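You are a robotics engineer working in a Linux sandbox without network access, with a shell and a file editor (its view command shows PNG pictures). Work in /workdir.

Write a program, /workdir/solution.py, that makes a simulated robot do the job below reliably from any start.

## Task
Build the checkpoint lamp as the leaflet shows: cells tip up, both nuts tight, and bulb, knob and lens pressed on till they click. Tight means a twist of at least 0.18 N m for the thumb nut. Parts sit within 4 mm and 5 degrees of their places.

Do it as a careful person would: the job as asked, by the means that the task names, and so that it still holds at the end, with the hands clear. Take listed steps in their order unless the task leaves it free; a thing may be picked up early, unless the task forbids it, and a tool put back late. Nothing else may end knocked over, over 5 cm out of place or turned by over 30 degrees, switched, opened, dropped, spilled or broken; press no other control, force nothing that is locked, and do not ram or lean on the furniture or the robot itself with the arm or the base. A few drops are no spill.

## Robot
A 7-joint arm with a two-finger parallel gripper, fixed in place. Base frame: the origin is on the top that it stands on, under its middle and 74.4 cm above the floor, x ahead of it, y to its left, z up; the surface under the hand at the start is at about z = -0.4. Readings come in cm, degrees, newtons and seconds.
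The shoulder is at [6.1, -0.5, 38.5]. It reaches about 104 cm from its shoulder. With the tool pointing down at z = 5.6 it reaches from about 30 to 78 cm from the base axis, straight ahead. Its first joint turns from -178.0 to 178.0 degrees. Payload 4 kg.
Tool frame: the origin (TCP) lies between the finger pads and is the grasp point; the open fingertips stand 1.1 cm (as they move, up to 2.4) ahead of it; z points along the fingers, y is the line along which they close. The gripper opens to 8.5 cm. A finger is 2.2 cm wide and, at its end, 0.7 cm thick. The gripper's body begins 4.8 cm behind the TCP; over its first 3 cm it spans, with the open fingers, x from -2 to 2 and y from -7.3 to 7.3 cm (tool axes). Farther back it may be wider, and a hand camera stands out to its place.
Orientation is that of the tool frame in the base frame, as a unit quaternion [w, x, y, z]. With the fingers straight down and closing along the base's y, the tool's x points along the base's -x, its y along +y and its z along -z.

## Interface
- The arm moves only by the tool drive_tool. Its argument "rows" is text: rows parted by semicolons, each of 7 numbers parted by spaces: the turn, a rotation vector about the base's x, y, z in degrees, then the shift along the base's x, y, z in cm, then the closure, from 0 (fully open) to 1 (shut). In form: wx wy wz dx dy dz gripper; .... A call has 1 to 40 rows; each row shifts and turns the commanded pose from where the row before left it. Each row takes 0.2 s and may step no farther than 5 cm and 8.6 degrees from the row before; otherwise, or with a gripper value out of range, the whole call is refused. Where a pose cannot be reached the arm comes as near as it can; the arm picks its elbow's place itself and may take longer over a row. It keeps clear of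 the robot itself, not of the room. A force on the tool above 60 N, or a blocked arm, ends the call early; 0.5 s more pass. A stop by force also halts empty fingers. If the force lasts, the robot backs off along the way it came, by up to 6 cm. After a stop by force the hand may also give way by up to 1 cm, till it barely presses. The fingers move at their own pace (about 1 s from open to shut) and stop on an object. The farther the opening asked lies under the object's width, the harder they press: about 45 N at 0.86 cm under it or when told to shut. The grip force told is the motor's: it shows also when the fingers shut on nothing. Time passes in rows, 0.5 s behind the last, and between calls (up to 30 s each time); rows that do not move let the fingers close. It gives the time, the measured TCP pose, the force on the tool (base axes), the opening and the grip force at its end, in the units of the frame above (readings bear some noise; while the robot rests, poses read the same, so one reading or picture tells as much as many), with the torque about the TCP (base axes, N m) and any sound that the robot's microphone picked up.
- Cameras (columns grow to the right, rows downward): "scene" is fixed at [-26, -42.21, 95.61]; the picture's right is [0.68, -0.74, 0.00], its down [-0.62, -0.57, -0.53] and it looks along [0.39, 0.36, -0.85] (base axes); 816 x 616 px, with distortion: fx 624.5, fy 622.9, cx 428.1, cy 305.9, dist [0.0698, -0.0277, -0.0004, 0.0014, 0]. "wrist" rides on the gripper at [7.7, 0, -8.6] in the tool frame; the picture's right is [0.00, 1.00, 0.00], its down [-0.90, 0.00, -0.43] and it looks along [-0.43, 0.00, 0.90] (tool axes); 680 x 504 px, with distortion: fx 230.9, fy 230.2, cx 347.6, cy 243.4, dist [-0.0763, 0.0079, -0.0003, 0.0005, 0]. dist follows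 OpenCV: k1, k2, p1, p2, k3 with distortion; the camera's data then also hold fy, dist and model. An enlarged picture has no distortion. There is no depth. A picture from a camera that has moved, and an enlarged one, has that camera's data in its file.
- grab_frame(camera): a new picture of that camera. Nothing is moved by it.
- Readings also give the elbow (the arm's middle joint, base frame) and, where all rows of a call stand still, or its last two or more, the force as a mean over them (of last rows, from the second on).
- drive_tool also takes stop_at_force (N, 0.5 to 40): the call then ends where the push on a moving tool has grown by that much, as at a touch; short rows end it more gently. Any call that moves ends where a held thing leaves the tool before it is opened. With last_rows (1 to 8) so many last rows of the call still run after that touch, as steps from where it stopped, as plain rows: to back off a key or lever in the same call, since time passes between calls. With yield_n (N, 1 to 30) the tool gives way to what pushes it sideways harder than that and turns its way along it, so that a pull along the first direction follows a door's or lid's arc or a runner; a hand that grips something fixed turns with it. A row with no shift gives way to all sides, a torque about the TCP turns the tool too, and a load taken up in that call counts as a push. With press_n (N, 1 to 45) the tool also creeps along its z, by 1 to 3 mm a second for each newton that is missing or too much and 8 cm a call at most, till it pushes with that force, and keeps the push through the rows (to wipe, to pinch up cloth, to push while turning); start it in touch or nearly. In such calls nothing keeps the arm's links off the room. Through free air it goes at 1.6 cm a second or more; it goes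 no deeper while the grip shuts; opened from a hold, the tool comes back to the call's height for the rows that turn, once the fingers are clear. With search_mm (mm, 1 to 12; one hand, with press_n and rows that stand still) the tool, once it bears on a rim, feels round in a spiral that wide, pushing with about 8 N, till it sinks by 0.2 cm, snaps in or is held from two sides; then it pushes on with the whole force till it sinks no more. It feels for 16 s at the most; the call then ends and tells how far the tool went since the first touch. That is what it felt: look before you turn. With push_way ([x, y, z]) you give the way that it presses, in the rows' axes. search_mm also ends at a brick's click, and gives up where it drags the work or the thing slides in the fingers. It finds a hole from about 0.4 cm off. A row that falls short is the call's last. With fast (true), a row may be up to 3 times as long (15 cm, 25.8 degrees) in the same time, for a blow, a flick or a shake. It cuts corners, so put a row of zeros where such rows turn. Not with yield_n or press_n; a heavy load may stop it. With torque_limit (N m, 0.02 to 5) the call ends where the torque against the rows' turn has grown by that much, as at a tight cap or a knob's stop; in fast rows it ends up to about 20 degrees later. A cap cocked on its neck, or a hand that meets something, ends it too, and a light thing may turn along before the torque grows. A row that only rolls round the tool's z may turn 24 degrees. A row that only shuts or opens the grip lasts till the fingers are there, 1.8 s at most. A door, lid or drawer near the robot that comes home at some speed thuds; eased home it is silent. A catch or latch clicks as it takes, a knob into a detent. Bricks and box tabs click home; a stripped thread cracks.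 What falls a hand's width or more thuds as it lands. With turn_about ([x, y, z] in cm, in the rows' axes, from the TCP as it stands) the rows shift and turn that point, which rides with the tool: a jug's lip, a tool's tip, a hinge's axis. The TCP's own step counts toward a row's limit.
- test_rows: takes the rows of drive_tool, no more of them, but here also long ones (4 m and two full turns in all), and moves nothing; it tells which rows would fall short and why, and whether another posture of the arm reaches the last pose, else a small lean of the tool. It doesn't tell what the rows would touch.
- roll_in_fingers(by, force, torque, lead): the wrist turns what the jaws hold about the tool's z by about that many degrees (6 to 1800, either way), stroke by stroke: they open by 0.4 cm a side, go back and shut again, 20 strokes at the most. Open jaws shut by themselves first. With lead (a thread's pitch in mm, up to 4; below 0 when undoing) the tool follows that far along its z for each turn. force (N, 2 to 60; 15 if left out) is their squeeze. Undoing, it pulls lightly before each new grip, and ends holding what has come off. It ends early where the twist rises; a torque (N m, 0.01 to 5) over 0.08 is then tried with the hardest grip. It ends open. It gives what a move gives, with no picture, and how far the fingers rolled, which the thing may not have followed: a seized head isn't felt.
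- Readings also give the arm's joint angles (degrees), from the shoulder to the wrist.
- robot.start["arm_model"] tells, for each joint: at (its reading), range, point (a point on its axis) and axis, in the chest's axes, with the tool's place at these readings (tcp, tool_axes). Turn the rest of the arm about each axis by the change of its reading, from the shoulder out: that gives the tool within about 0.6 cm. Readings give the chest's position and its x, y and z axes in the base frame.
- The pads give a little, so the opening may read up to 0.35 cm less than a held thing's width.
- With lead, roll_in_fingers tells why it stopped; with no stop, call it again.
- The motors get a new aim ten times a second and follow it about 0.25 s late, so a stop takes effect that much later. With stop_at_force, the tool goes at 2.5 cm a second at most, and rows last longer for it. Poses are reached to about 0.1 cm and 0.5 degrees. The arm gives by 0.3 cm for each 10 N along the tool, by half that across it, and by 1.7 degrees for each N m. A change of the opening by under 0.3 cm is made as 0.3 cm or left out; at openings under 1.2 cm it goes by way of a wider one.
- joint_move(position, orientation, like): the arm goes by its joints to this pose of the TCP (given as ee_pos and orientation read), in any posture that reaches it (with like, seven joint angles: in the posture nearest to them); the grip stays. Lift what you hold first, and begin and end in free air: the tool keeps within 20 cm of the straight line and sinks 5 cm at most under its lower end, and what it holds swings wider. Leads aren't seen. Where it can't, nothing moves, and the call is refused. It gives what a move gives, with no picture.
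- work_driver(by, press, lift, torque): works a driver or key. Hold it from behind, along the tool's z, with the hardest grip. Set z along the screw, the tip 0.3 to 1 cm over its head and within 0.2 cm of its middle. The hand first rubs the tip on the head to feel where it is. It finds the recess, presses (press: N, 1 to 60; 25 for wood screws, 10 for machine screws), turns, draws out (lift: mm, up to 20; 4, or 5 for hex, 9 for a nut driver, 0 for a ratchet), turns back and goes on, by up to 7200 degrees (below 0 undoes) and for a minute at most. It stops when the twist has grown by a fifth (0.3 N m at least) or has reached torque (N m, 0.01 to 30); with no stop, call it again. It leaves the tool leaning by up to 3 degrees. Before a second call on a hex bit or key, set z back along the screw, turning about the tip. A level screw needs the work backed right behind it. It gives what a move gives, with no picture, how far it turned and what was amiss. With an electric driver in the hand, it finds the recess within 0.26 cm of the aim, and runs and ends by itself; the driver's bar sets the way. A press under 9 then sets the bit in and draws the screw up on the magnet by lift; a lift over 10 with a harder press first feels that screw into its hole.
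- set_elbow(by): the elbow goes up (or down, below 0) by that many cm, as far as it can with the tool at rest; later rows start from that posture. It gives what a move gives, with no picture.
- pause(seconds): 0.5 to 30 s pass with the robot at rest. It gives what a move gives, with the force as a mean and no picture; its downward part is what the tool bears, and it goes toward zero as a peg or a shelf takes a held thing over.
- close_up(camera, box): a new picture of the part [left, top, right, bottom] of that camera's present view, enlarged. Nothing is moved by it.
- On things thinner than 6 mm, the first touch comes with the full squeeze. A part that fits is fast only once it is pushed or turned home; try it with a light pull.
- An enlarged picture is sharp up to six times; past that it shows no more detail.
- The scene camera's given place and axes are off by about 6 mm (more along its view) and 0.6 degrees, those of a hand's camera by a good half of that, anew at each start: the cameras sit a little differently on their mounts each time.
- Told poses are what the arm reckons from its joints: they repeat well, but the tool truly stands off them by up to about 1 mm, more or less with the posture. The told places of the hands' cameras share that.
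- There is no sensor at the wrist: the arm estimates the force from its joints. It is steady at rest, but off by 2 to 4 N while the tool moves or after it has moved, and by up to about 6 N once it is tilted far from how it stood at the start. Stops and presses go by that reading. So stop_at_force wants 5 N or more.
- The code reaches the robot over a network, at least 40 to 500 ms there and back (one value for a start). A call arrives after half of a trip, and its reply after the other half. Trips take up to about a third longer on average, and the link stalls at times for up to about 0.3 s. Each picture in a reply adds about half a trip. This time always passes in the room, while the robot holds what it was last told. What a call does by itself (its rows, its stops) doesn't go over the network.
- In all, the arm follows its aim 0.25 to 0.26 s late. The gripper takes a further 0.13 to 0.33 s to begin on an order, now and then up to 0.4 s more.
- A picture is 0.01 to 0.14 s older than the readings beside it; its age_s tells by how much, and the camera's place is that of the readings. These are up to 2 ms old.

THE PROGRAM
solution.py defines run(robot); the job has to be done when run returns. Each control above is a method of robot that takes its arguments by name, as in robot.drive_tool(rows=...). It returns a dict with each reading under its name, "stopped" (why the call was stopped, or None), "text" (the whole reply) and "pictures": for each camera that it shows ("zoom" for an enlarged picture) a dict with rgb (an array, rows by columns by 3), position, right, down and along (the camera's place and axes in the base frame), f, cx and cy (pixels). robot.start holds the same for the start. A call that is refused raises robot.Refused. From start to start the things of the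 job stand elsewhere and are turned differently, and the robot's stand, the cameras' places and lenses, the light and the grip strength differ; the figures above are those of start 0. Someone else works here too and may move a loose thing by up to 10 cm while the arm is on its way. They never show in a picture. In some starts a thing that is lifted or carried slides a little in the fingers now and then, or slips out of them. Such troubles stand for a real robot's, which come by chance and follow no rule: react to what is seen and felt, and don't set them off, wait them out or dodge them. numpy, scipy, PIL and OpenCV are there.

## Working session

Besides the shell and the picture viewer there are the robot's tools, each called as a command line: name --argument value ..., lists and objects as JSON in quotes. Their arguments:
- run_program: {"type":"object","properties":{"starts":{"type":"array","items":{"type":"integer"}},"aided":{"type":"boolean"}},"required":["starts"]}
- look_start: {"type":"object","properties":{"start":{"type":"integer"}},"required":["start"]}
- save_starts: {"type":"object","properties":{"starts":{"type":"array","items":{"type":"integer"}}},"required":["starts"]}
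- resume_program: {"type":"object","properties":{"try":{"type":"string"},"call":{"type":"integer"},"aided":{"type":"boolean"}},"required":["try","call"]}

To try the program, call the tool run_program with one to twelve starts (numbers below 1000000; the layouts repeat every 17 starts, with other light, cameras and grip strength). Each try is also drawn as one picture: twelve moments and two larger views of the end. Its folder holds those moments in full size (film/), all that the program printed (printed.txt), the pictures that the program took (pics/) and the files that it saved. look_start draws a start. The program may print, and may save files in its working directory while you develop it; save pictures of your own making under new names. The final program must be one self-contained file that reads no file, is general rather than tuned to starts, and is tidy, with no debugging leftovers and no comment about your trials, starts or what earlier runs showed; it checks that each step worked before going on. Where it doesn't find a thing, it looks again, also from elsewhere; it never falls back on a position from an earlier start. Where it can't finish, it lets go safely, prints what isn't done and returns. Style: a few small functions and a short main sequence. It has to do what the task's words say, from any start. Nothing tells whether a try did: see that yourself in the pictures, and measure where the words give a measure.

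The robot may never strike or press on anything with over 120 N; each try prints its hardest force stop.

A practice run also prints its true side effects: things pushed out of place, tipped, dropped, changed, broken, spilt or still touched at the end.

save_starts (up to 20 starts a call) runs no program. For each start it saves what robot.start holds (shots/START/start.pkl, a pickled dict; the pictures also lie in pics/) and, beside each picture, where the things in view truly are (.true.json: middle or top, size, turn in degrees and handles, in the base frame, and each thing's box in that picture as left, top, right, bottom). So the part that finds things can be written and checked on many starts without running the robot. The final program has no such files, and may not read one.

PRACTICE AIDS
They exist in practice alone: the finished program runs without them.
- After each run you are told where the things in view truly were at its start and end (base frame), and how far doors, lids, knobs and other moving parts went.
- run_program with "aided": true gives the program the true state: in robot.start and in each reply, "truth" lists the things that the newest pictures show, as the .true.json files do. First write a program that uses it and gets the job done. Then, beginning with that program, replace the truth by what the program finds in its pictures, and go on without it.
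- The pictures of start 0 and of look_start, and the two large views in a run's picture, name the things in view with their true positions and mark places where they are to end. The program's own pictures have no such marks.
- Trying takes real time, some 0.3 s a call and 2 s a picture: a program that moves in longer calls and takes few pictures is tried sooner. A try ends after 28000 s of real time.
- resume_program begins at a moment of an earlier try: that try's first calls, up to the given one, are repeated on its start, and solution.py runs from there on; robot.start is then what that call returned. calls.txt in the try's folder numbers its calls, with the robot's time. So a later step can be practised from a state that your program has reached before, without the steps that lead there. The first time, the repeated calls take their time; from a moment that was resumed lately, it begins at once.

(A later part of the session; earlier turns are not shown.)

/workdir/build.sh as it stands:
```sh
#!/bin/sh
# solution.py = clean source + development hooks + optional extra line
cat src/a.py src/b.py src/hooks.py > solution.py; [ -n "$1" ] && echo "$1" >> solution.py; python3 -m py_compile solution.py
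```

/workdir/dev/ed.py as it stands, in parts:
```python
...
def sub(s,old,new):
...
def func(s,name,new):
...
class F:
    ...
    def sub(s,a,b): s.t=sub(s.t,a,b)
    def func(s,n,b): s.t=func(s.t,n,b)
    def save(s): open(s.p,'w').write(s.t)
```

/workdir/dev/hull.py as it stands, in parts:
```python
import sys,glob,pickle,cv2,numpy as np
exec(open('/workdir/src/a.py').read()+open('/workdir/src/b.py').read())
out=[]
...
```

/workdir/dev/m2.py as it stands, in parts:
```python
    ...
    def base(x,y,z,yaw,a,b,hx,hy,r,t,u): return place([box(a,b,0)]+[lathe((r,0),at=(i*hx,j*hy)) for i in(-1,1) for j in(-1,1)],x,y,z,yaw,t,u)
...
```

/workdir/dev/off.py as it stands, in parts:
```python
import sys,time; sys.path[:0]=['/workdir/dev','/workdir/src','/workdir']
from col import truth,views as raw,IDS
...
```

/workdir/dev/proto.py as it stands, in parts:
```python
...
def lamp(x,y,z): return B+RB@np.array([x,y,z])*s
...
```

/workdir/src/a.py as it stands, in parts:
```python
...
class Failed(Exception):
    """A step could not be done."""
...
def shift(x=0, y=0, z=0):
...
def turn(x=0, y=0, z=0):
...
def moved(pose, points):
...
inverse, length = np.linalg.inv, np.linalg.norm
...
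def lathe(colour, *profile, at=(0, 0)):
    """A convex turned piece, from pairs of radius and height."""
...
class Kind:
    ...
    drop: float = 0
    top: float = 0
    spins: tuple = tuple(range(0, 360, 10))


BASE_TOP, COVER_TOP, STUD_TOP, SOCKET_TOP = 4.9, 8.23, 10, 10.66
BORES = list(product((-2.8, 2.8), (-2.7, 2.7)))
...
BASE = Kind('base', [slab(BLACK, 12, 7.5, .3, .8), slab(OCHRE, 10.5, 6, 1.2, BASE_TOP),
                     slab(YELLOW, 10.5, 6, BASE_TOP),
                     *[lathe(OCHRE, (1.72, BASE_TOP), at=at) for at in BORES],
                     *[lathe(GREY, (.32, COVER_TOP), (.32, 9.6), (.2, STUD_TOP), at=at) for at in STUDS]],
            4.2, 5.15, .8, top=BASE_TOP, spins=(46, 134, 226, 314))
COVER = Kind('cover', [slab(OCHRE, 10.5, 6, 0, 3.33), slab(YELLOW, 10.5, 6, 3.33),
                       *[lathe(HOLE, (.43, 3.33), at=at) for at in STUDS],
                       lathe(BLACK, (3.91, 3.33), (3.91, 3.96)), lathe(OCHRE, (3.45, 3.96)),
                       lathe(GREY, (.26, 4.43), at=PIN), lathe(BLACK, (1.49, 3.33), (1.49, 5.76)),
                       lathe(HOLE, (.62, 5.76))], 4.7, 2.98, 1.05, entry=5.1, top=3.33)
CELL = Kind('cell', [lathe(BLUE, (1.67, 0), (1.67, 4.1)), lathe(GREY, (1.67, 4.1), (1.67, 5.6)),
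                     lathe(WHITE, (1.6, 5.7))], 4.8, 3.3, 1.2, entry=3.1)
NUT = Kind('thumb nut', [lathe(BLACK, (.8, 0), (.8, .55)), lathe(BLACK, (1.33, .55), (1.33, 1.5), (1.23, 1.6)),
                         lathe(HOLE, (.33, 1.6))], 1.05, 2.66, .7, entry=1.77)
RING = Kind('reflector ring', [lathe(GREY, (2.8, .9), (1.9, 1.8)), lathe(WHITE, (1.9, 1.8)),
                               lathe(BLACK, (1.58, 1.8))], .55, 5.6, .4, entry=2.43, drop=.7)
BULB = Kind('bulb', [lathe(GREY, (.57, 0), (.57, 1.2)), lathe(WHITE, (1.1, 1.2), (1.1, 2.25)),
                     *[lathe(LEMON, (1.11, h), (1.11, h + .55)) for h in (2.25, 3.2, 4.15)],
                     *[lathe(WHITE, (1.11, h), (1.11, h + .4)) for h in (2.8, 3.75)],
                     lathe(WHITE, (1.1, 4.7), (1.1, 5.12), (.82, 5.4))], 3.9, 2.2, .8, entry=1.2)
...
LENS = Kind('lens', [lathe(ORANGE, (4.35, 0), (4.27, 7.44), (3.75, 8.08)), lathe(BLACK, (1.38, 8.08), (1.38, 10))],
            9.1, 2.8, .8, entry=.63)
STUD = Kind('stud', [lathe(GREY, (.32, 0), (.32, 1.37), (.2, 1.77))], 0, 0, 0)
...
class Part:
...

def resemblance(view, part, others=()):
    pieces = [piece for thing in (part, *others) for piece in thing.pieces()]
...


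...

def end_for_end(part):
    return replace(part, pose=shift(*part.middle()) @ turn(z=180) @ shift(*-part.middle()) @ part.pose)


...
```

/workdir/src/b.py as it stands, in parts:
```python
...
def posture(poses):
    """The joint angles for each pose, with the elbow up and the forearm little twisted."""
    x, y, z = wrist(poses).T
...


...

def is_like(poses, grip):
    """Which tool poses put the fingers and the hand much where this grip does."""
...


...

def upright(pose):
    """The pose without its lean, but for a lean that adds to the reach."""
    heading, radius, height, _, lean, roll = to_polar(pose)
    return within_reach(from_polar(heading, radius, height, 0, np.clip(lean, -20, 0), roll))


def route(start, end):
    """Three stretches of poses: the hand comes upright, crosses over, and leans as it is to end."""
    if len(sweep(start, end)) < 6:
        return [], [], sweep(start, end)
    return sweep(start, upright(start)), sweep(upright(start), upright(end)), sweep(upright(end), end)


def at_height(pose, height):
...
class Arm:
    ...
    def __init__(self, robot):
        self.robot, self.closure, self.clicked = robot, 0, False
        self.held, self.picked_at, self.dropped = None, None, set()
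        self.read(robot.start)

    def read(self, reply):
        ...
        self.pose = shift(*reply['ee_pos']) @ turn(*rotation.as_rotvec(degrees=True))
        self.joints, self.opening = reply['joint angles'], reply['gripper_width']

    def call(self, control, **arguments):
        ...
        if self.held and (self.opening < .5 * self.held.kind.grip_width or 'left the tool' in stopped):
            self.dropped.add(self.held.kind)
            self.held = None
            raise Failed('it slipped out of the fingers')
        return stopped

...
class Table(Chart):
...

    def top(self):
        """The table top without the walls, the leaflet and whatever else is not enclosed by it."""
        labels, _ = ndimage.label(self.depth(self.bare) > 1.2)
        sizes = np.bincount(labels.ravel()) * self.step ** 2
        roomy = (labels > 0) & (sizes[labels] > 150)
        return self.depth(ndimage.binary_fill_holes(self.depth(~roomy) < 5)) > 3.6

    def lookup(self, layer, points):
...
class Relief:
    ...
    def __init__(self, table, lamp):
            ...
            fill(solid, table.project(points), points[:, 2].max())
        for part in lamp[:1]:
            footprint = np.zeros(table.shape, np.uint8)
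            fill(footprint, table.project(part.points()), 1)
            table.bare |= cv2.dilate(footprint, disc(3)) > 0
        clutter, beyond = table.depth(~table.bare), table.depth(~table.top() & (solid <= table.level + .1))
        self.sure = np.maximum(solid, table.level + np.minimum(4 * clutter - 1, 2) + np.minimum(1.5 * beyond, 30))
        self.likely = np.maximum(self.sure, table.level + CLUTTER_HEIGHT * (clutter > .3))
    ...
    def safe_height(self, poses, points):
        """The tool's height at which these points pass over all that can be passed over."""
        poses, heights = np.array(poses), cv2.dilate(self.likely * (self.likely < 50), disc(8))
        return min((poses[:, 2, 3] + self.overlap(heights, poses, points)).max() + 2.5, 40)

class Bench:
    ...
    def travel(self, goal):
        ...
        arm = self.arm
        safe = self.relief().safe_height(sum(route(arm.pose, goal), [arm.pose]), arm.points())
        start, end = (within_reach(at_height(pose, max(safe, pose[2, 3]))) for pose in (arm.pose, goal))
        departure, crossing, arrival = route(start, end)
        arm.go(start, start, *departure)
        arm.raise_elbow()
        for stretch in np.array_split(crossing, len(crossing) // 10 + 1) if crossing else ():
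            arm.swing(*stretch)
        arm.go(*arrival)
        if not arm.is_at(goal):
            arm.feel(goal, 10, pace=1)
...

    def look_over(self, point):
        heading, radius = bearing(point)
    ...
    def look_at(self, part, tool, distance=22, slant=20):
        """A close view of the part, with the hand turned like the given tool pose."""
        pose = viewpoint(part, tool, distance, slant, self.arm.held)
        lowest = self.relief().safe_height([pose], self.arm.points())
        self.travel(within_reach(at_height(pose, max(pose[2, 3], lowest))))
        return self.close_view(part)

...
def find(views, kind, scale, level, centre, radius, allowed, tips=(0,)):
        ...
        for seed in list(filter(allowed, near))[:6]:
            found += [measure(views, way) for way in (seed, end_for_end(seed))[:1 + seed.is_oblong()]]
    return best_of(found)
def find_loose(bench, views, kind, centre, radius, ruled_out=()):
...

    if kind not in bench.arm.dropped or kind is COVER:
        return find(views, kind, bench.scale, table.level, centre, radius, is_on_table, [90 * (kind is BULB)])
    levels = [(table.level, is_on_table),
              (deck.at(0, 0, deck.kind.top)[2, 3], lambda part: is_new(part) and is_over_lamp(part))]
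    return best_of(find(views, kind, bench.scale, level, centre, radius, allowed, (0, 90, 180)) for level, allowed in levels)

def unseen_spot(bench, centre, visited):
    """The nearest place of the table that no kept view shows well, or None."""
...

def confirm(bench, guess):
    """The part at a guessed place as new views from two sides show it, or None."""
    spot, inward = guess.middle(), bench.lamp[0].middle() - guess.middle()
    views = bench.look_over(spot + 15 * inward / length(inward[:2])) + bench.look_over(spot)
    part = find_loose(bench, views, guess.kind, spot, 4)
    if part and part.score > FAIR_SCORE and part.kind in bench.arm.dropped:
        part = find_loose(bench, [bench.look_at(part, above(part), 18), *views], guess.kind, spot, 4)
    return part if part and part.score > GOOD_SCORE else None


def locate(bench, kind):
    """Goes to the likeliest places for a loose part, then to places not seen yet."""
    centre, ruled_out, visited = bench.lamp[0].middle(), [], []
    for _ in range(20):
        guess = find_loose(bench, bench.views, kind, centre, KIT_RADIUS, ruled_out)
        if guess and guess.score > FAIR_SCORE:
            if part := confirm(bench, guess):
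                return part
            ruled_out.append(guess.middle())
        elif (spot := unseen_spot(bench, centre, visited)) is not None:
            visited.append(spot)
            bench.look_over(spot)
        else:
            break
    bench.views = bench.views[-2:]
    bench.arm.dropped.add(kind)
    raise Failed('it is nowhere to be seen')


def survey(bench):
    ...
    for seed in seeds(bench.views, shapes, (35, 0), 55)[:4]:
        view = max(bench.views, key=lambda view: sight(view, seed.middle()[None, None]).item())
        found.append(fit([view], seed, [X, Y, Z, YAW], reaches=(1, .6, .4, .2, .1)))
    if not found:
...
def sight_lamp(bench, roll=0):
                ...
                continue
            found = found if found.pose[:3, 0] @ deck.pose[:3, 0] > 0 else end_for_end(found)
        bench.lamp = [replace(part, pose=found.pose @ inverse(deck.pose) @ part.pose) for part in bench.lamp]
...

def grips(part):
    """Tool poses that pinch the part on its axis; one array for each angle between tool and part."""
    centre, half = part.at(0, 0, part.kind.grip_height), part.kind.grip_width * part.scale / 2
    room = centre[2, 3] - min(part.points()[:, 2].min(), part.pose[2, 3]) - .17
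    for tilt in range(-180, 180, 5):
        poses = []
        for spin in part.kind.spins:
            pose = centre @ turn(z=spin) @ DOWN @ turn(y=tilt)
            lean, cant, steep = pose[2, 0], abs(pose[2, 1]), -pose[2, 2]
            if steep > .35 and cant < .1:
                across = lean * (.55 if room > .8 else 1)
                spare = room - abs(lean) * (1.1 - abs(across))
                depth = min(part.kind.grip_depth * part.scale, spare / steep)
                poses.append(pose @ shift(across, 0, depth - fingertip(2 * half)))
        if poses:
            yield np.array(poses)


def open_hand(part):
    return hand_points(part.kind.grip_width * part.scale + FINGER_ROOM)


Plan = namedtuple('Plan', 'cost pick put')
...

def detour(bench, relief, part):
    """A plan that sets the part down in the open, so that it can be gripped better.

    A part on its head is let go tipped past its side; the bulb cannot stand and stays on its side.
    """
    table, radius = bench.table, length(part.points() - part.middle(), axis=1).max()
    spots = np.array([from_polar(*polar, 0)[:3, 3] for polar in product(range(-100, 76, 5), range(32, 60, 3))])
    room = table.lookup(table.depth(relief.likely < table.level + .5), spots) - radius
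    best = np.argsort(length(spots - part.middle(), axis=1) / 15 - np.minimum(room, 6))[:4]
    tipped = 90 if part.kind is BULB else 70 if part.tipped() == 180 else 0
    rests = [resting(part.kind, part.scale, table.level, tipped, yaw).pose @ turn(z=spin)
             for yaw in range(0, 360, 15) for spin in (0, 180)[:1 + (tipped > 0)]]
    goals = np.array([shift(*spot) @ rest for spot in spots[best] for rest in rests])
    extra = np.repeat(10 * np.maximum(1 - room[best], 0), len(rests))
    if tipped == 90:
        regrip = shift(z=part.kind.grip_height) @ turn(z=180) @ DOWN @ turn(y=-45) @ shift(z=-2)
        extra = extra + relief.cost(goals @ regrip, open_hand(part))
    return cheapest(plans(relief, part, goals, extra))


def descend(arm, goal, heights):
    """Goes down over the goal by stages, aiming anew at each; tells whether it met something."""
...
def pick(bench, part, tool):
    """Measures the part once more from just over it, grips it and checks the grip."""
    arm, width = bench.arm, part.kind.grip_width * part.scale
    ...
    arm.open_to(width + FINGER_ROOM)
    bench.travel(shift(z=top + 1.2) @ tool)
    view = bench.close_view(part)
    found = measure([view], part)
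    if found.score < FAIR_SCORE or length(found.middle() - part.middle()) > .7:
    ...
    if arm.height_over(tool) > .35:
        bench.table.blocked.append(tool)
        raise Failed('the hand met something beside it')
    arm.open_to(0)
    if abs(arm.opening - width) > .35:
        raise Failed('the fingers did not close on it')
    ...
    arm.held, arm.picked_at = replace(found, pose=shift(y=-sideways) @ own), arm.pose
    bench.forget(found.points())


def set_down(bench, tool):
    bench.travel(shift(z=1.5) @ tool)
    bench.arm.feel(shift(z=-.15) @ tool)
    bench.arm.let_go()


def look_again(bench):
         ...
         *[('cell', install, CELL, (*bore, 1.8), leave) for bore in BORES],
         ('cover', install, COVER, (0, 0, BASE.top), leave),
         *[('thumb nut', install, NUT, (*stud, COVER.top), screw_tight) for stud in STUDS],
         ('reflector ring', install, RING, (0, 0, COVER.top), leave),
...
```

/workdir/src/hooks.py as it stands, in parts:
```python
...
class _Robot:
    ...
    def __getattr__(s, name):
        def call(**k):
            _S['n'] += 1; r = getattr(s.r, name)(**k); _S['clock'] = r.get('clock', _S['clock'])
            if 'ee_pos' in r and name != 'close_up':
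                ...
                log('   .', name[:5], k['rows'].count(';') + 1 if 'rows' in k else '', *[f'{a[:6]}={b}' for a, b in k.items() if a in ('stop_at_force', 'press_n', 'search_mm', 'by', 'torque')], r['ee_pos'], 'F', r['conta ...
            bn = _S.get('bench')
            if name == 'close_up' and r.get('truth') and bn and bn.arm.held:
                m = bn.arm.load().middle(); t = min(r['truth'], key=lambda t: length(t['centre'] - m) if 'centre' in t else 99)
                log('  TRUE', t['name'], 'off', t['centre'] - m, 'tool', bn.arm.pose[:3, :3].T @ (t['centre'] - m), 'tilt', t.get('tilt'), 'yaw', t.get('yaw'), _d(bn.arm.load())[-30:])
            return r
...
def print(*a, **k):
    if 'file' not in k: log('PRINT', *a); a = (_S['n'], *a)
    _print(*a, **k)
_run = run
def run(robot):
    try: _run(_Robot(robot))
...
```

View /workdir/m.png

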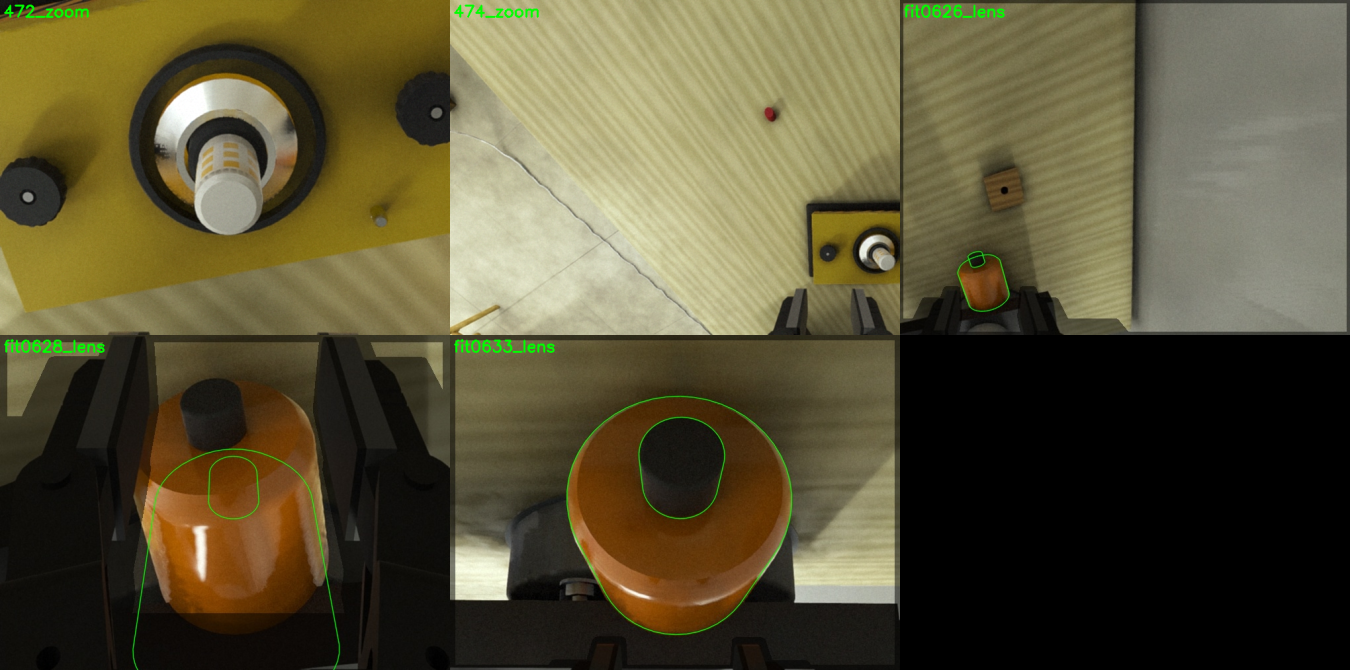

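```bash
cd /workdir && mkdir -p old/v4 && cp src/*.py old/v4/ && cat > /tmp/e2.py <<'EOF'
import sys; sys.path.insert(0,'dev')
from ed import *
a=F('a')
a.sub("    top: float = 0\n","    shoulder: float = -np.inf\n")
a.sub("top=BASE_TOP, spins","spins")
a.sub("entry=5.1, top=3.33)","entry=5.1, shoulder=COVER_DECK)")
a.sub("9.1, 2.8, .8, entry=.63)","9.1, 2.8, .8, entry=.63, shoulder=8.08)")
a.sub("BASE_TOP, COVER_TOP, STUD_TOP, SOCKET_TOP = 4.9, 8.23, 10, 10.66","BASE_DECK, COVER_DECK = 4.9, 3.33")
a.t=a.t.replace("BASE_TOP","BASE_DECK")
a.sub("(.32, COVER_TOP), (.32, 9.6), (.2, STUD_TOP)","(.32, 8.23), (.32, 9.6), (.2, 10)")
a.func('resemblance','''def resemblance(view, part, others=(), slack=0):
    """How like the part a view looks, and by how many pixels the part has to shift, within the slack, for that."""
    pieces = [piece for thing in (part, *others) for piece in thing.pieces()]
    pixels = view.project(part.points())
    step = np.ptp(pixels, axis=0).max() / 40
    corner = (pixels.min(0) + pixels.max(0)) / 2 - 30 * step
    drawing = draw([part, *others], view.eye(), lambda points: (view.project(points) - corner) / step, (61, 61))
    window = surround(drawing) & (sample(view.clear, corner + step * np.mgrid[:61, :61].T) > 0)
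    if not window.any():
        return 0, (0, 0)
    image = sample(view.image, corner + step * np.mgrid[-slack:61 + slack, -slack:61 + slack].T)
    _, best, _, where = cv2.minMaxLoc(likeness(with_edges(image), pieces, drawing, window))
    return best, step * np.subtract(where, slack)
''')
a.func('measure','''def best_views(views, part):
    """The views that show the part best, from up to three sides."""
    quality = np.array([sight(view, part.middle()[None, None]).item() for view in views])
    best = []
    for k in np.argsort(-quality):
        if quality[k] >= .1 * quality.max() and all(length(views[k].eye() - view.eye()) > 5 for view in best):
            best.append(views[k])
    return best[:3]


def snap(view, part):
    """The part shifted level to where the view looks most like it."""
    score, pixels = resemblance(view, part, slack=14)
    ends = view.project(part.middle() + np.eye(3) * (1, 1, 0))
    return replace(part, pose=shift(*pixels @ np.linalg.pinv(ends[:2] - ends[2])) @ part.pose, score=score)


def measure(views, part, others=()):
    """The part fitted to the best views, scored by its edges and its colours."""
    views = best_views(views, part)
    part = fit(views, part, [X, Y] + [YAW] * part.is_oblong(), others)
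    return replace(part, score=part.score * np.mean([resemblance(view, part, others)[0] for view in views]))
''')
a.func('end_for_end','''def swivelled(part, angle):
    return replace(part, pose=shift(*part.middle()) @ turn(z=angle) @ shift(*-part.middle()) @ part.pose)


def likely_ways(views, seed):
    """The ways in which the part at a seed may be turned."""
    if seed.tipped() != 90:
        return [seed, swivelled(seed, 180)] if seed.is_oblong() else [seed]
    view = best_views(views, seed)[0]
    ways = [snap(view, swivelled(seed, angle)) for angle in range(0, 360, 15)]
    return [seed, swivelled(seed, 180), best_of(ways), ways[ways.index(best_of(ways)) - 12]]
''')
a.save()

b=F('b')
b.sub("found if found.pose[:3, 0] @ deck.pose[:3, 0] > 0 else end_for_end(found)","found if found.pose[:3, 0] @ deck.pose[:3, 0] > 0 else swivelled(found, 180)")
b.sub("for way in (seed, end_for_end(seed))[:1 + seed.is_oblong()]]","for way in likely_ways(views, seed)]")
b.sub("(deck.at(0, 0, deck.kind.top)[2, 3],","(deck.at(0, 0, BASE_DECK if deck.kind is BASE else COVER_DECK)[2, 3],")
b.t=b.t.replace("BASE.top","BASE_DECK").replace("COVER.top","COVER_DECK")
b.sub('''        view = max(bench.views, key=lambda view: sight(view, seed.middle()[None, None]).item())
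        found.append(fit([view], seed, [X, Y, Z, YAW], reaches=(1, .6, .4, .2, .1)))''','''        found.append(fit(best_views(bench.views, seed)[:1], seed, [X, Y, Z, YAW], reaches=(1, .6, .4, .2, .1)))''')
b.sub('''def is_like(poses, grip):''','''def elbow(poses):
    """Where the elbow stands over the table for each pose, and how much room it needs to swing about."""
    heading, lean, _, _, twist, flex, _ = np.radians(posture(poses)).T
    place = SHOULDER[:2] + UPPER_ARM * (np.sin(lean) * [np.cos(heading), np.sin(heading)]).T
    return place, 14 + 20 * abs(np.sin(twist) * np.sin(flex))


def is_like(poses, grip):''')
b.func('upright','''def upright(pose):
    """A pose over this one without its lean, but for a lean that adds to the reach."""
    heading, radius, height, _, lean, roll = to_polar(pose)
    plain = from_polar(heading, radius, height, 0, np.clip(lean, -20, 0), roll)
    x, y, _ = (wrist(pose) - wrist(plain)) / 2
    return within_reach(shift(x, y, .6 * np.hypot(x, y)) @ plain)
''')
b.func('route','''def route(start, end):
    """Short stretches of poses: the hand comes upright, crosses over, and leans as it is to end."""
    if len(sweep(start, end)) < 6:
        return [sweep(start, end)]
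    crossing = sweep(upright(start), upright(end))
    return [sweep(start, upright(start)), *np.array_split(crossing, len(crossing) // 10 + 1), sweep(upright(end), end)]
''')
b.sub('''        safe = self.relief().safe_height(sum(route(arm.pose, goal), [arm.pose]), arm.points())
''','''        way = np.concatenate([[arm.pose], *route(arm.pose, goal)])
        safe = self.relief().safe_height(way, arm.points())
''')
b.sub('''        departure, crossing, arrival = route(start, end)
        arm.go(start, start, *departure)
        arm.raise_elbow()
        for stretch in np.array_split(crossing, len(crossing) // 10 + 1) if crossing else ():
            arm.swing(*stretch)
        arm.go(*arrival)
''','''        arm.go(start)
        arm.raise_elbow()
        for stretch in route(start, end):
            if not arm.is_at(stretch[-1]):
                arm.swing(*stretch)
''')
b.sub('''        poses, heights = np.array(poses), cv2.dilate(self.likely * (self.likely < 50), disc(8))
''','''        heights = cv2.dilate(self.likely * (self.likely < 50), disc(8))
''')
b.func('top','''    def top(self):
        """The table top without the walls, the leaflet and whatever else is not enclosed by it."""
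        labels, _ = ndimage.label(self.depth(self.bare) > 1.2)
        roomy = (labels > 0) & (np.bincount(labels.ravel())[labels] * self.step ** 2 > 150)
        labels, _ = ndimage.label(self.depth(ndimage.binary_fill_holes(self.depth(~roomy) < 5)) > 3.6)
        return labels == np.bincount(labels.ravel(), minlength=2)[1:].argmax() + 1
''')
b.sub('''        clutter, beyond = table.depth(~table.bare), table.depth(~table.top() & (solid <= table.level + .1))
''','''        top, indoors = table.top(), np.uint8(length(table.places() - SHOULDER[:2], axis=2) < 22)
        fill(indoors, np.argwhere(top | indoors)[:, ::-1], 1)
        self.wall_distance = table.depth(indoors)
        clutter, beyond = table.depth(~table.bare), table.depth(~top & (solid <= table.level + .1))
''')
b.func('cost','''    def crowding(self, poses, points):
        """How short of room the elbow and these points of the tool are at each pose."""
        place, need = elbow(poses)
        cost = np.maximum(need - self.table.lookup(self.wall_distance, place), 0) ** 2
        return cost + sum(weight * np.log1p(np.maximum(self.overlap(heights, poses, points), 0))
                          for heights, weight in self.layers)

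    def cost(self, poses, points):
        blocked = sum(is_like(poses, grip) for grip in self.table.blocked)
        return strain(poses) + self.crowding(poses, points) + 15 * blocked
''')
b.func('look_over','''    def approach(self, pose):
        """Goes to a pose to look from, or as near to it from the robot's side of the lamp as the walls allow."""
        relief, points = self.relief(), self.arm.points()
        way = (from_polar(bearing(self.lamp[0].middle())[0], 25, 0) - pose)[:2, 3]
        shares = np.linspace(0, 1, 16)
        poses = [shift(*share * way) @ pose for share in shares]
        poses = np.array([within_reach(at_height(pose, max(pose[2, 3], relief.safe_height(pose[None], points))))
                          for pose in poses])
        self.travel(poses[np.argmin(relief.crowding(poses, points) + shares * length(way) / 3)])

    def look_over(self, point):
        heading, radius = bearing(point)
        lean = np.clip((radius - 30) / 2, 0, 20)
        radius = np.clip(radius - 8, 29 if heading > 70 else 22, 68)
        self.approach(within_reach(from_polar(np.clip(heading, -120, 100), radius, LOOK_HEIGHT, 0, -lean)))
        return self.wide_views()
''')
b.sub('''        pose = viewpoint(part, tool, distance, slant, self.arm.held)
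        lowest = self.relief().safe_height([pose], self.arm.points())
        self.travel(within_reach(at_height(pose, max(pose[2, 3], lowest))))
''','''        self.approach(viewpoint(part, tool, distance, slant, self.arm.held))
''')
b.func('grips','''def grips(part):
    """Tool poses that pinch the part on its axis, clear of its shoulder and of what it rests on.

    There is one array of them for each angle between the tool and the part.
    """
    kind, axis = part.kind, part.pose[:3, 2]
    centre, ahead = part.at(0, 0, kind.grip_height), fingertip(kind.grip_width * part.scale)
    room = centre[2, 3] - min(part.points()[:, 2].min(), part.pose[2, 3]) - .17
    for tilt in range(-180, 180, 5):
        poses = []
        for spin in kind.spins:
            pose = centre @ turn(z=spin) @ DOWN @ turn(y=tilt)
            lean, cant, steep = pose[2, 0], abs(pose[2, 1]), -pose[2, 2]
            if steep > .35 and cant < .1:
                across = lean * (.55 if room > .8 else 1)
                spare = room - abs(lean) * (1.1 - abs(across))
                tip = pose @ shift(across, 0, min(kind.grip_depth * part.scale, spare / steep))
                lowest = moved(inverse(part.pose) @ tip, np.array([(-1.1, 0, 0), (1.1, 0, 0)]))[:, 2].min()
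                poses.append(shift(*axis * max(kind.shoulder * part.scale + .2 - lowest, 0)) @ tip @ shift(z=-ahead))
        if poses:
            yield np.array(poses)
''')
b.func('detour','''def detour(bench, relief, part):
    """A plan that sets the part down in the open, so that it can be gripped better.

    The bulb cannot stand and stays on its side. A part on its head is laid on its side, the ring past it.
    """
    table, radius = bench.table, length(part.points() - part.middle(), axis=1).max()
    spots = np.array([from_polar(*polar, 0)[:3, 3] for polar in product(range(-100, 76, 8), range(32, 60, 5))])
    room = table.lookup(table.depth(relief.likely < table.level + .5), spots) - radius
    way = length(spots - part.middle(), axis=1) + length(spots - bench.lamp[0].middle(), axis=1)
    best = np.argsort(way / 15 - np.minimum(room, 6))[:5]
    tipped = 90 if part.kind is BULB else 0 if part.tipped() < 180 else 70 if part.kind is RING else 90
    rests = [resting(part.kind, part.scale, table.level, tipped, yaw).pose for yaw in range(0, 360, 15)]
    goals = np.array([shift(*spot) @ rest for spot in spots[best] for rest in rests])
    extra = np.repeat(10 * np.maximum(1 - room[best], 0), len(rests))
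    if tipped == 90:
        regrip = shift(z=part.kind.grip_height) @ turn(z=180) @ DOWN @ turn(y=-45) @ shift(z=-2)
        extra = extra + relief.cost(goals @ regrip, open_hand(part))
    if tipped:
        goals, extra = np.vstack([goals, goals @ turn(z=180)]), np.tile(extra, 2)
    return cheapest(plans(relief, part, goals, extra))
''')
b.sub('''    bench.travel(shift(z=top + 1.2) @ tool)
    view = bench.close_view(part)
''','''    bench.table.blocked.append(tool)
    bench.travel(shift(z=top + 1.2) @ tool)
    view = bench.close_view(part)
''')
b.sub('''        bench.table.blocked.append(tool)
        raise Failed('the hand met''','''        raise Failed('the hand met''')
b.sub('''    bench.forget(found.points())
''','''    bench.table.blocked.clear()
    bench.forget(found.points())
''')
b.sub('''    """Measures the part once more from just over it, grips it and checks the grip."""''','''    """Measures the part once more from just over it and grips it. A grip counts as blocked till it has worked."""''')
b.func('set_down','''def set_down(bench, tool):
    bench.travel(shift(z=2) @ tool)
    if not bench.arm.feel(shift(z=-1.5) @ tool):
        raise Failed('there is nothing to set it on')
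    bench.arm.let_go()
''')
b.sub("self.held, self.picked_at, self.dropped = None, None, set()","self.held, self.picked_at, self.lost = None, None, {}")
b.sub('''            self.dropped.add(self.held.kind)
            self.held = None
''','''            self.lost[self.held.kind], self.held = self.pose[:3, 3], None
''')
b.t=b.t.replace("in bench.arm.dropped","in bench.arm.lost")
b.func('unseen_spot','''def unseen_spot(bench, views, centre, visited):
    """The place of the table nearest to the centre that none of these views shows well, or None."""
    grid = np.dstack([Chart(centre, KIT_RADIUS, 4).places(), np.zeros((KIT_RADIUS // 2 + 1,) * 2)])
    seen = np.max([sight(view, grid) for view in views], axis=0)
    inside = bench.table.lookup(bench.table.depth(bench.table.top()), grid) > 4
    spots = [spot for spot in grid[inside & (seen < .35)] if length((spot - centre)[:2]) < KIT_RADIUS - 10
             and abs(bearing(spot)[0]) < 115 and all(length((spot - old)[:2]) > 12 for old in visited)]
    return min(spots, key=lambda spot: length(spot - centre), default=None)
''')
b.func('confirm','''def confirm(bench, guess):
    """The part at a guessed place as new views from two sides show it, or None."""
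    spot, inward = guess.middle(), bench.lamp[0].middle() - guess.middle()
    views = bench.look_over(spot + 15 * inward / length(inward[:2])) + bench.look_over(spot)
    part = find_loose(bench, views, guess.kind, spot, 4)
    if part and part.score > FAIR_SCORE and part.kind in bench.arm.lost:
        bench.arm.open_to(FULL_OPENING)
        views = [bench.look_at(part, above(part, roll), 20, 35) for roll in (-50, 50)]
        part = find_loose(bench, views, guess.kind, spot, 4)
    return part if part and part.score > GOOD_SCORE else None
''')
b.func('locate','''def locate(bench, kind):
    """Goes to the likeliest places for a loose part, then to places that this search has not seen yet."""
    centre, older = bench.arm.lost.get(kind, bench.lamp[0].middle()), bench.views[:-2]
    ruled_out, visited = [], []
    for _ in range(24):
        guess = find_loose(bench, bench.views, kind, centre, KIT_RADIUS, ruled_out)
        newer = [view for view in bench.views if view not in older]
        if guess and guess.score > FAIR_SCORE:
            if part := confirm(bench, guess):
                return part
            ruled_out.append(guess.middle())
        elif (spot := unseen_spot(bench, newer, centre, visited)) is not None:
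            visited.append(spot)
            bench.look_over(spot)
        else:
            break
    bench.arm.lost[kind] = bench.lamp[0].middle()
    raise Failed('it is nowhere to be seen')
''')
b.save()
EOF
python3 /tmp/e2.py && cat > src/drops.py <<'EOF'
# ---- dev only: let each kind fall once from a lift, shorten the rest
_fetch, _todo = fetch, {CELL: 2, COVER: 1, NUT: 2, RING: 1, BULB: 1, KNOB: 1, LENS: 1}
def fetch(bench, kind, spot):
    r = _fetch(bench, kind, spot)
    if _todo[kind] and _S.get('last') != (kind, spot):
        _todo[kind] -= 1; _S['last'] = (kind, spot); arm = bench.arm
        arm.go(within_reach(shift(z=8) @ arm.pose)); arm.closure = 1 - (arm.opening + 1.2) / FULL_OPENING
        arm.lost[kind], arm.held = arm.pose[:3, 3], None
        arm.drive([(0, 0, 0, 0, 0, 1.8)] * 4)
        raise Failed('DROP')
    return r
def _short(arm, goal):
    w, arm.held = arm.opening, None; arm.call('roll_in_fingers', by=200, force=15, torque=.3, lead=2.5); arm.open_to(w + FINGER_ROOM)
STEPS = [(*s[:-1], _short) if s[-1] is screw_tight else s for k, s in enumerate(STEPS) if k not in (3, 4)]
_persist = persist
def persist(bench, name, *a):
    ok = _persist(bench, name, *a)
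    if not ok: print('GAVE UP', name)
    return ok or name in ('cell', 'thumb nut', 'reflector ring', 'bulb', 'knob')
_loc = locate
def locate(bench, kind):
    p = _loc(bench, kind); m = p.middle()
    t = min(_S.get('truth') or [{}], key=lambda t: length(t['centre'] - m) if 'centre' in t else 99)
    if t: log('  LOCATED', kind.name, 'tipped', p.tipped(), 'score %.2f' % p.score, 'true', t['name'], 'tilt', t.get('tilt'), 'off', t['centre'] - m)
    return p
EOF
python3 - <<'EOF'
import sys; sys.path.insert(0,'/workdir/dev')
from ed import *
h=F('hooks')
h.sub("            bn = _S.get('bench')\n","            bn = _S.get('bench')\n            if r.get('truth'): _S['truth'] = r['truth']\n            if name == 'close_up' and r.get('truth') and bn and _S.get('kind') in bn.arm.lost: _pk.dump((r['truth'], bn.arm.pose, bn.arm.opening, {**r['pictures']['zoom'], 'rgb': cv2.imencode('.png', np.uint8(r['pictures']['zoom']['rgb']))[1]}), open(f\"view{_S['n']:04d}.pkl\", 'wb'))\n")
h.sub("_S['n'] += 1; r = getattr(s.r, name)(**k); _S['clock']","\n            try: r = getattr(s.r, name)(**k)\n            except s.Refused as e: log('   . REFUSED', name, np.round(k.get('position', 0)), np.round(k.get('like', 0)), str(e)[:40]); raise\n            _S['n'] += 1; _S['clock']")
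h.sub("if 'file' not in k: log('PRINT', *a); a = (_S['n'], *a)\n","if 'file' not in k:\n        log('PRINT', *a); a = (_S['n'], *a)\n        if 'DROP' in a[1]: return\n")
h.save()
EOF
./build.sh "$(cat src/drops.py)"
sed -n 1,40p dev/off.py
```

```text
import sys,time; sys.path[:0]=['/workdir/dev','/workdir/src','/workdir']
from col import truth,views as raw,IDS
from a import *
np.set_printoptions(precision=2,suppress=True,linewidth=250)
CAM=shift(7.63,0,-8.66); CAM[:3,:3]=np.array([[0,1,0],[-.9022,0,-.4313],[-.4313,0,.9022]]).T
def load(i):
    m=np.eye(4); vs=[View(p,m) for p in raw(i)]
    for v,p in zip(vs,raw(i)):
        v.rgb=p['rgb']
        for s in (-1,1): v.hide(moved(v.told@inverse(CAM),slab(0,1.5,1.3,-4,1.5).points+[0,5.2*s,0]))
    return vs
def overlay(v,parts,size=260,pad=1.5):
    im=v.rgb[...,::-1].copy(); px=v.project(parts[0].points()); c=(px.min(0)+px.max(0))/2; k=np.ptp(px,axis=0).max()*pad; z=size/k
    im=cv2.warpAffine(im,np.array([[z,0,size/2-z*c[0]],[0,z,size/2-z*c[1]]]),(size,size),flags=cv2.INTER_CUBIC)
    for part in parts:
      for p in part.pieces(): cv2.polylines(im,[np.int32(cv2.convexHull(np.float32((v.project(p.points)-c)*z+size/2))*16)],True,(0,255,0),1,cv2.LINE_AA,4)
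    return im
NAMES={BASE:'lamp base',COVER:'lamp cover',CELL:'lamp cell',NUT:'thumb nut',RING:'reflector ring',BULB:'plug-in bulb',KNOB:'switch knob',LENS:'amber lens'}
import json,glob
def loadv(files,m=None):
    m=np.eye(4) if m is None else m; out=[]
    for f in files:
        j=json.load(open(f[:-3]+'json')); j['rgb']=cv2.imread(f)[...,::-1].copy(); v=View(j,m); v.rgb=j['rgb']; v.name=f; out.append(v)
    return out
def sheet(ims,cols,out='/workdir/m.png'):
    ims=list(ims)+[ims[0]*0]*(-len(ims)%cols); cv2.imwrite(out,np.vstack([np.hstack(ims[k:k+cols]) for k in range(0,len(ims),cols)]))
from scipy.optimize import least_squares
def dims(vs,part,make,x0,reaches=(.3,.15,.1,.1),freexy=False):
    "fit model dimensions"
    x=np.r_[x0,0,0] if freexy else np.array(x0,float); n=len(x0)
    def mk(x): return replace(part,kind=replace(part.kind,pieces=make(*x[:n])),pose=shift(*x[n:])@part.pose)
    for reach in reaches:
        es=[find_edges(v,mk(x),(),reach) for v in vs]
        def res(x):
            out=[]
            for e in es:
                hs=[cv2.convexHull(np.float32(e.view.project(p.points))) for p in mk(x).pieces()]
                d=np.array([[cv2.pointPolygonTest(h,tuple(map(float,u)),True) for h in hs] for u in e.pixels[::2]]).reshape(-1,len(hs))
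                if id(e) not in own: own[id(e)]=np.array([np.argmin([abs(cv2.pointPolygonTest(h,tuple(map(float,u)),True))-1e-3*k for k,h in enumerate(hs)]) for u in e.view.project(moved(mk(x).pose,e.points*part.scale))[::2]],int)
                out.append(d[np.arange(len(d)),own[id(e)]]*e.weights[::2])
```

```bash
cd /workdir && cat > dev/mock.py <<'EOF'
import sys,glob,pickle,time,json
exec(open('/workdir/src/a.py').read()+open('/workdir/src/b.py').read())
np.set_printoptions(precision=2,suppress=True,linewidth=200)
KINDS={k.name:k for k in (BASE,COVER,CELL,NUT,RING,BULB,KNOB,LENS)}
class Mock:
    class Refused(Exception): pass
    def __init__(s): s.p=from_polar(0,30,30); s.start=s.r(); s.log=[]
    def r(s): return {'ee_pos':s.p[:3,3],'orientation':np.roll(Rotation.from_matrix(s.p[:3,:3]).as_quat(),1),'joint angles':posture(s.p[None])[0],'gripper_width':4,'text':'','stopped':None}
    def joint_move(s,position,orientation,like): s.p=shift(*position); s.p[:3,:3]=Rotation.from_quat(np.roll(orientation,-1)).as_matrix(); s.log.append(('J',to_polar(s.p).round(),np.round(like))); return s.r()
    def drive_tool(s,rows,**k):
        for r in rows.split(';'):
            v=list(map(float,r.split())); t=s.p[:3,3]+v[3:6]; s.p=turn(*v[:3])@s.p; s.p[:3,3]=t
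        s.log.append(('D',to_polar(s.p).round())); return s.r()
def bench_from(d,k=-1):
    st=pickle.load(open(sorted(glob.glob(f'/workdir/runs/{d}/state*.pkl'))[k],'rb')); b=Bench(Mock()); b.mount[:]=st['mount']; b.scale=st['scale']; t=b.table
    t.level=st['level']; t.least_warmth=st['warm']; t.bare=np.unpackbits(st['bare'])[:801*801].reshape(801,801)>0
    b.lamp=[Part(KINDS[n],p,b.scale) for n,p in st['lamp']]; b.home=b.lamp[0].pose; return b
def place(b,kind,x,y,tipped,yaw): p=resting(kind,b.scale,b.table.level,tipped,yaw); return replace(p,pose=shift(x,y)@p.pose)
def show(p): return f"{p.cost:.1f} {to_polar(p.pick).round()} {to_polar(p.put).round()}" if p.pick is not None else 'none'
EOF
cat > /tmp/t.py <<'EOF'
exec(open('/workdir/dev/mock.py').read())
for d,x,y,yaw,lens in (('019_start57',45.3,-12.2,260,(42.1,4.6)),('019_start88',28.3,18.1,200,(49.7,.8)),('019_start33',18.3,-22.4,141,(36.6,-25.3)),('019_start27',42.9,-2.1,244,(39.4,7.9)),('019_start35',29.9,-29,170,(14.8,-27.6))):
    b=bench_from(d,8); p=place(b,BULB,x,y,90,yaw); m=np.zeros(b.table.shape,np.uint8); fill(m,b.table.project(p.points()),1); b.table.bare|=cv2.dilate(m,disc(4))>0
    t=time.time(); r=Relief(b.table,b.lamp+[place(b,LENS,*lens,0,0)]); t1=time.time()-t
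    pl=cheapest(plans(r,p,seats(b,BULB,(0,0,4.56)))); print(d,show(pl),'|',show(detour(b,r,p)),'%.2f %.1f'%(t1,time.time()-t))
t=time.time(); b.approach(from_polar(-60,40,30)); print(time.time()-t); b.travel(shift(z=3)@pl.pick); b.travel(shift(z=3)@pl.put)
for l in b.arm.robot.log: print(*l)
for kind in (NUT,RING,KNOB,LENS,CELL):
    for tip in (90,180):
        p=place(b,kind,36,25,tip,30); print(kind.name,tip,show(cheapest(plans(r,p,seats(b,kind,(0,0,3.33))))),'|',show(detour(b,r,p)))
EOF
python3 /tmp/t.py
```

```text
Traceback (most recent call last):
  File "/tmp/t.py", line 4, in <module>
    t=time.time(); r=Relief(b.table,b.lamp+[place(b,LENS,*lens,0,0)]); t1=time.time()-t
                     ~~~~~~^^^^^^^^^^^^^^^^^^^^^^^^^^^^^^^^^^^^^^^^^^
  File "<string>", line 710, in __init__
  File "<string>", line 182, in fill
cv2.error: OpenCV(4.12.0) :-1: error: (-5:Bad argument) in function 'fillConvexPoly'
> Overload resolution failed:
>  - Layout of the output array img is incompatible with cv::Mat
>  - Expected Ptr<cv::UMat> for argument 'img'
```

```bash
cd /workdir && python3 - <<'EOF'
import sys; sys.path.insert(0,'/workdir/dev')
from ed import *
b=F('b')
b.sub('''        top, indoors = table.top(), np.uint8(length(table.places() - SHOULDER[:2], axis=2) < 22)
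        fill(indoors, np.argwhere(top | indoors)[:, ::-1], 1)
        self.wall_distance = table.depth(indoors)
''','''        top, near_robot = table.top(), lathe(None, (22, 0), at=SHOULDER).points[:, :2]
        self.wall_distance = table.depth(table.footprint(np.vstack([table.places()[top][::7], near_robot])))
''')
b.sub('''        for part in lamp[:1]:
            footprint = np.zeros(table.shape, np.uint8)
            fill(footprint, table.project(part.points()), 1)
            table.bare |= cv2.dilate(footprint, disc(3)) > 0
''','''        for base in lamp[:1]:
            table.bare |= table.footprint(base.points())
''')
b.func('hidden','''    def footprint(self, *clouds):
        mask = np.zeros(self.shape, np.uint8)
        for points in clouds:
            fill(mask, self.project(points), 1)
        return cv2.dilate(mask, disc(3)) > 0

    def hidden(self, view, parts):
        """Where the parts hide the table from a view."""
        eye = view.eye()
        bundles = [piece.points - eye for part in parts for piece in part.pieces()]
        return self.footprint(*(eye + rays * (self.level - eye[2]) / rays[:, 2:] for rays in bundles))
''')
b.save()
EOF
python3 /tmp/t.py
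```

```text
019_start57 133.2 [-19.  41.   2.  -0.  -0.  99.] [ 49.  42.  12. -71. -55. 127.] | 13.9 [-19.  41.   2.  -5.  -1.  99.] [ -11.   47.    2.    5.   -2. -109.] 0.11 1.5
019_start88 108.3 [ 40.  27.   3.  -9. -23. -20.] [ 52.  46.  13. -65.  -2.  92.] | 102.5 [ 40.  28.   2.   0.   0. -20.] [28. 31.  2. -0.  0.  2.] 0.12 1.5
019_start33 111.8 [-63.  24.   2.  10. -23.  24.] [ -4.  26.  12.  60.  25. -68.] | 2.8 [-62.  25.   2.  -0.   0.  23.] [-75.  36.   2.   0.  -0. -45.] 0.10 1.5
019_start27 120.0 [  -5.   37.    3.    9.   -4. -111.] [ 49.  35.  13.   4. -80.   3.] | 8.1 [-5. 37.  3. -0.  0. 69.] [-4. 51.  3. -0.  0.  4.] 0.10 1.5
019_start35 15.6 [-52.  36.   2.  17. -18.  42.] [ -2.  31.  13.  58.  30. -63.] | 35.7 [-52.  37.   2.  -3.   4.  42.] [-35.  41.   2.   3.   4. -40.] 0.09 1.5
0.73541259765625
J [-32.  31.  30.  -0.   0.   0.] [-32.   8.   0. 119.   0.  52.  -0.]
J [-60.  40.  30.  -0.   0.  -0.] [-60.  19.   0. 104.   0.  57.  -0.]
J [-60.  38.  24.   1.  -9.  25.] [-61.  18.   0. 121.  -2.  32.  28.]
J [-59.  37.  18.   2. -18.  49.] [-62.  23.   0. 137. -66.   3. 117.]
J [-52.  36.  16.  17. -18.  42.] [-71.  31.   0. 137.  87. -22. -28.]
D [-52.  36.   5.  17. -18.  42.]
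D [-52.  36.  16.  17. -18.  42.]
J [-59.  37.  18.   2. -18.  49.] [-62.  23.   0. 137. -66.   3. 117.]
J [-45.  36.  20.   1. -12.  15.] [-46.  19.   0. 131.  -6.  18.  22.]
J [-33.  36.  22.   1.  -6. -14.] [-33.  20.   0. 123.  -1.  31. -13.]
J [-20.  39.  24.  -0.   0. -44.] [-20.  23.   0. 111.   0.  45. -44.]
J [ -2.  31.  16.  58.  30. -63.] [-31.  63.   0.  93. -30.  85. -13.]
thumb nut 90 123.9 [39. 40.  2.  8. 49. -9.] [  1.  28.   9.   3. -40.   4.] | 12.2 [39. 40.  2.  8. 49. -9.] [ 45.  41.   2. -20. -35. -30.]
thumb nut 180 284.9 [ 42.  39.   2. -64.  13.  78.] [ -1.  30.   7. 110.  33. 107.] | 24.6 [ 41.  38.   2. -33. -38. -41.] [ 42.  43.   2.  27.  30. -42.]
reflector ring 90 113.9 [ 40.  39.   4.   8.  44. -10.] [  1.  28.   9.  12. -43.  15.] | 13.7 [ 40.  40.   4.   8.  49. -10.] [ 44.  46.   1. -10. -39. -14.]
reflector ring 180 283.7 [ 42.  39.   2. -64.  13.  78.] [ -1.  30.   7. 110.  33. 107.] | 10.3 [ 40.  40.   2. -17.  47.  20.] [ 45.  45.   2. -30. -52. -30.]
knob 90 125.1 [ 40.  40.   2.   7.  44. -10.] [ -2.  29.   9.  38. -24.  57.] | 13.3 [ 40.  40.   2.   7.  44. -10.] [ 46.  41.   2. -32. -31. -46.]
knob 180 284.8 [ 42.  39.   2. -64.  13.  78.] [ -1.  30.   7. 110.  33. 107.] | 29.5 [ 41.  38.   2. -33. -38. -41.] [ 42.  43.   2.  27.  30. -42.]
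lens 90 112.4 [39. 45.  5.  6. 40. -9.] [  1.  28.  17.   4. -50.   4.] | 12.5 [39. 45.  5.  6. 40. -9.] [ 53.  46.  10. -19. -46. -23.]
lens 180 275.3 [ 41.  39.   1. -64.  13.  79.] [ -1.  30.  15. 110.  32. 106.] | 20.6 [ 41.  39.   2. -27. -22. -51.] [ 49.  48.   4. -50. -24. 116.]
cell 90 106.5 [39. 41.  2.  6. 39. -9.] [  1.  29.  12.   4. -50.   4.] | 6.6 [39. 41.  2.  6. 39. -9.] [ 45.  46.   5. -25. -43. -30.]
cell 180 280.9 [ 41.  39.   2. -64.  12.  79.] [  0.  30.  10. 111.  31. 106.] | 14.3 [ 41.  38.   2. -33. -38. -41.] [ 44.  47.   2.  19.  35. -29.]
```

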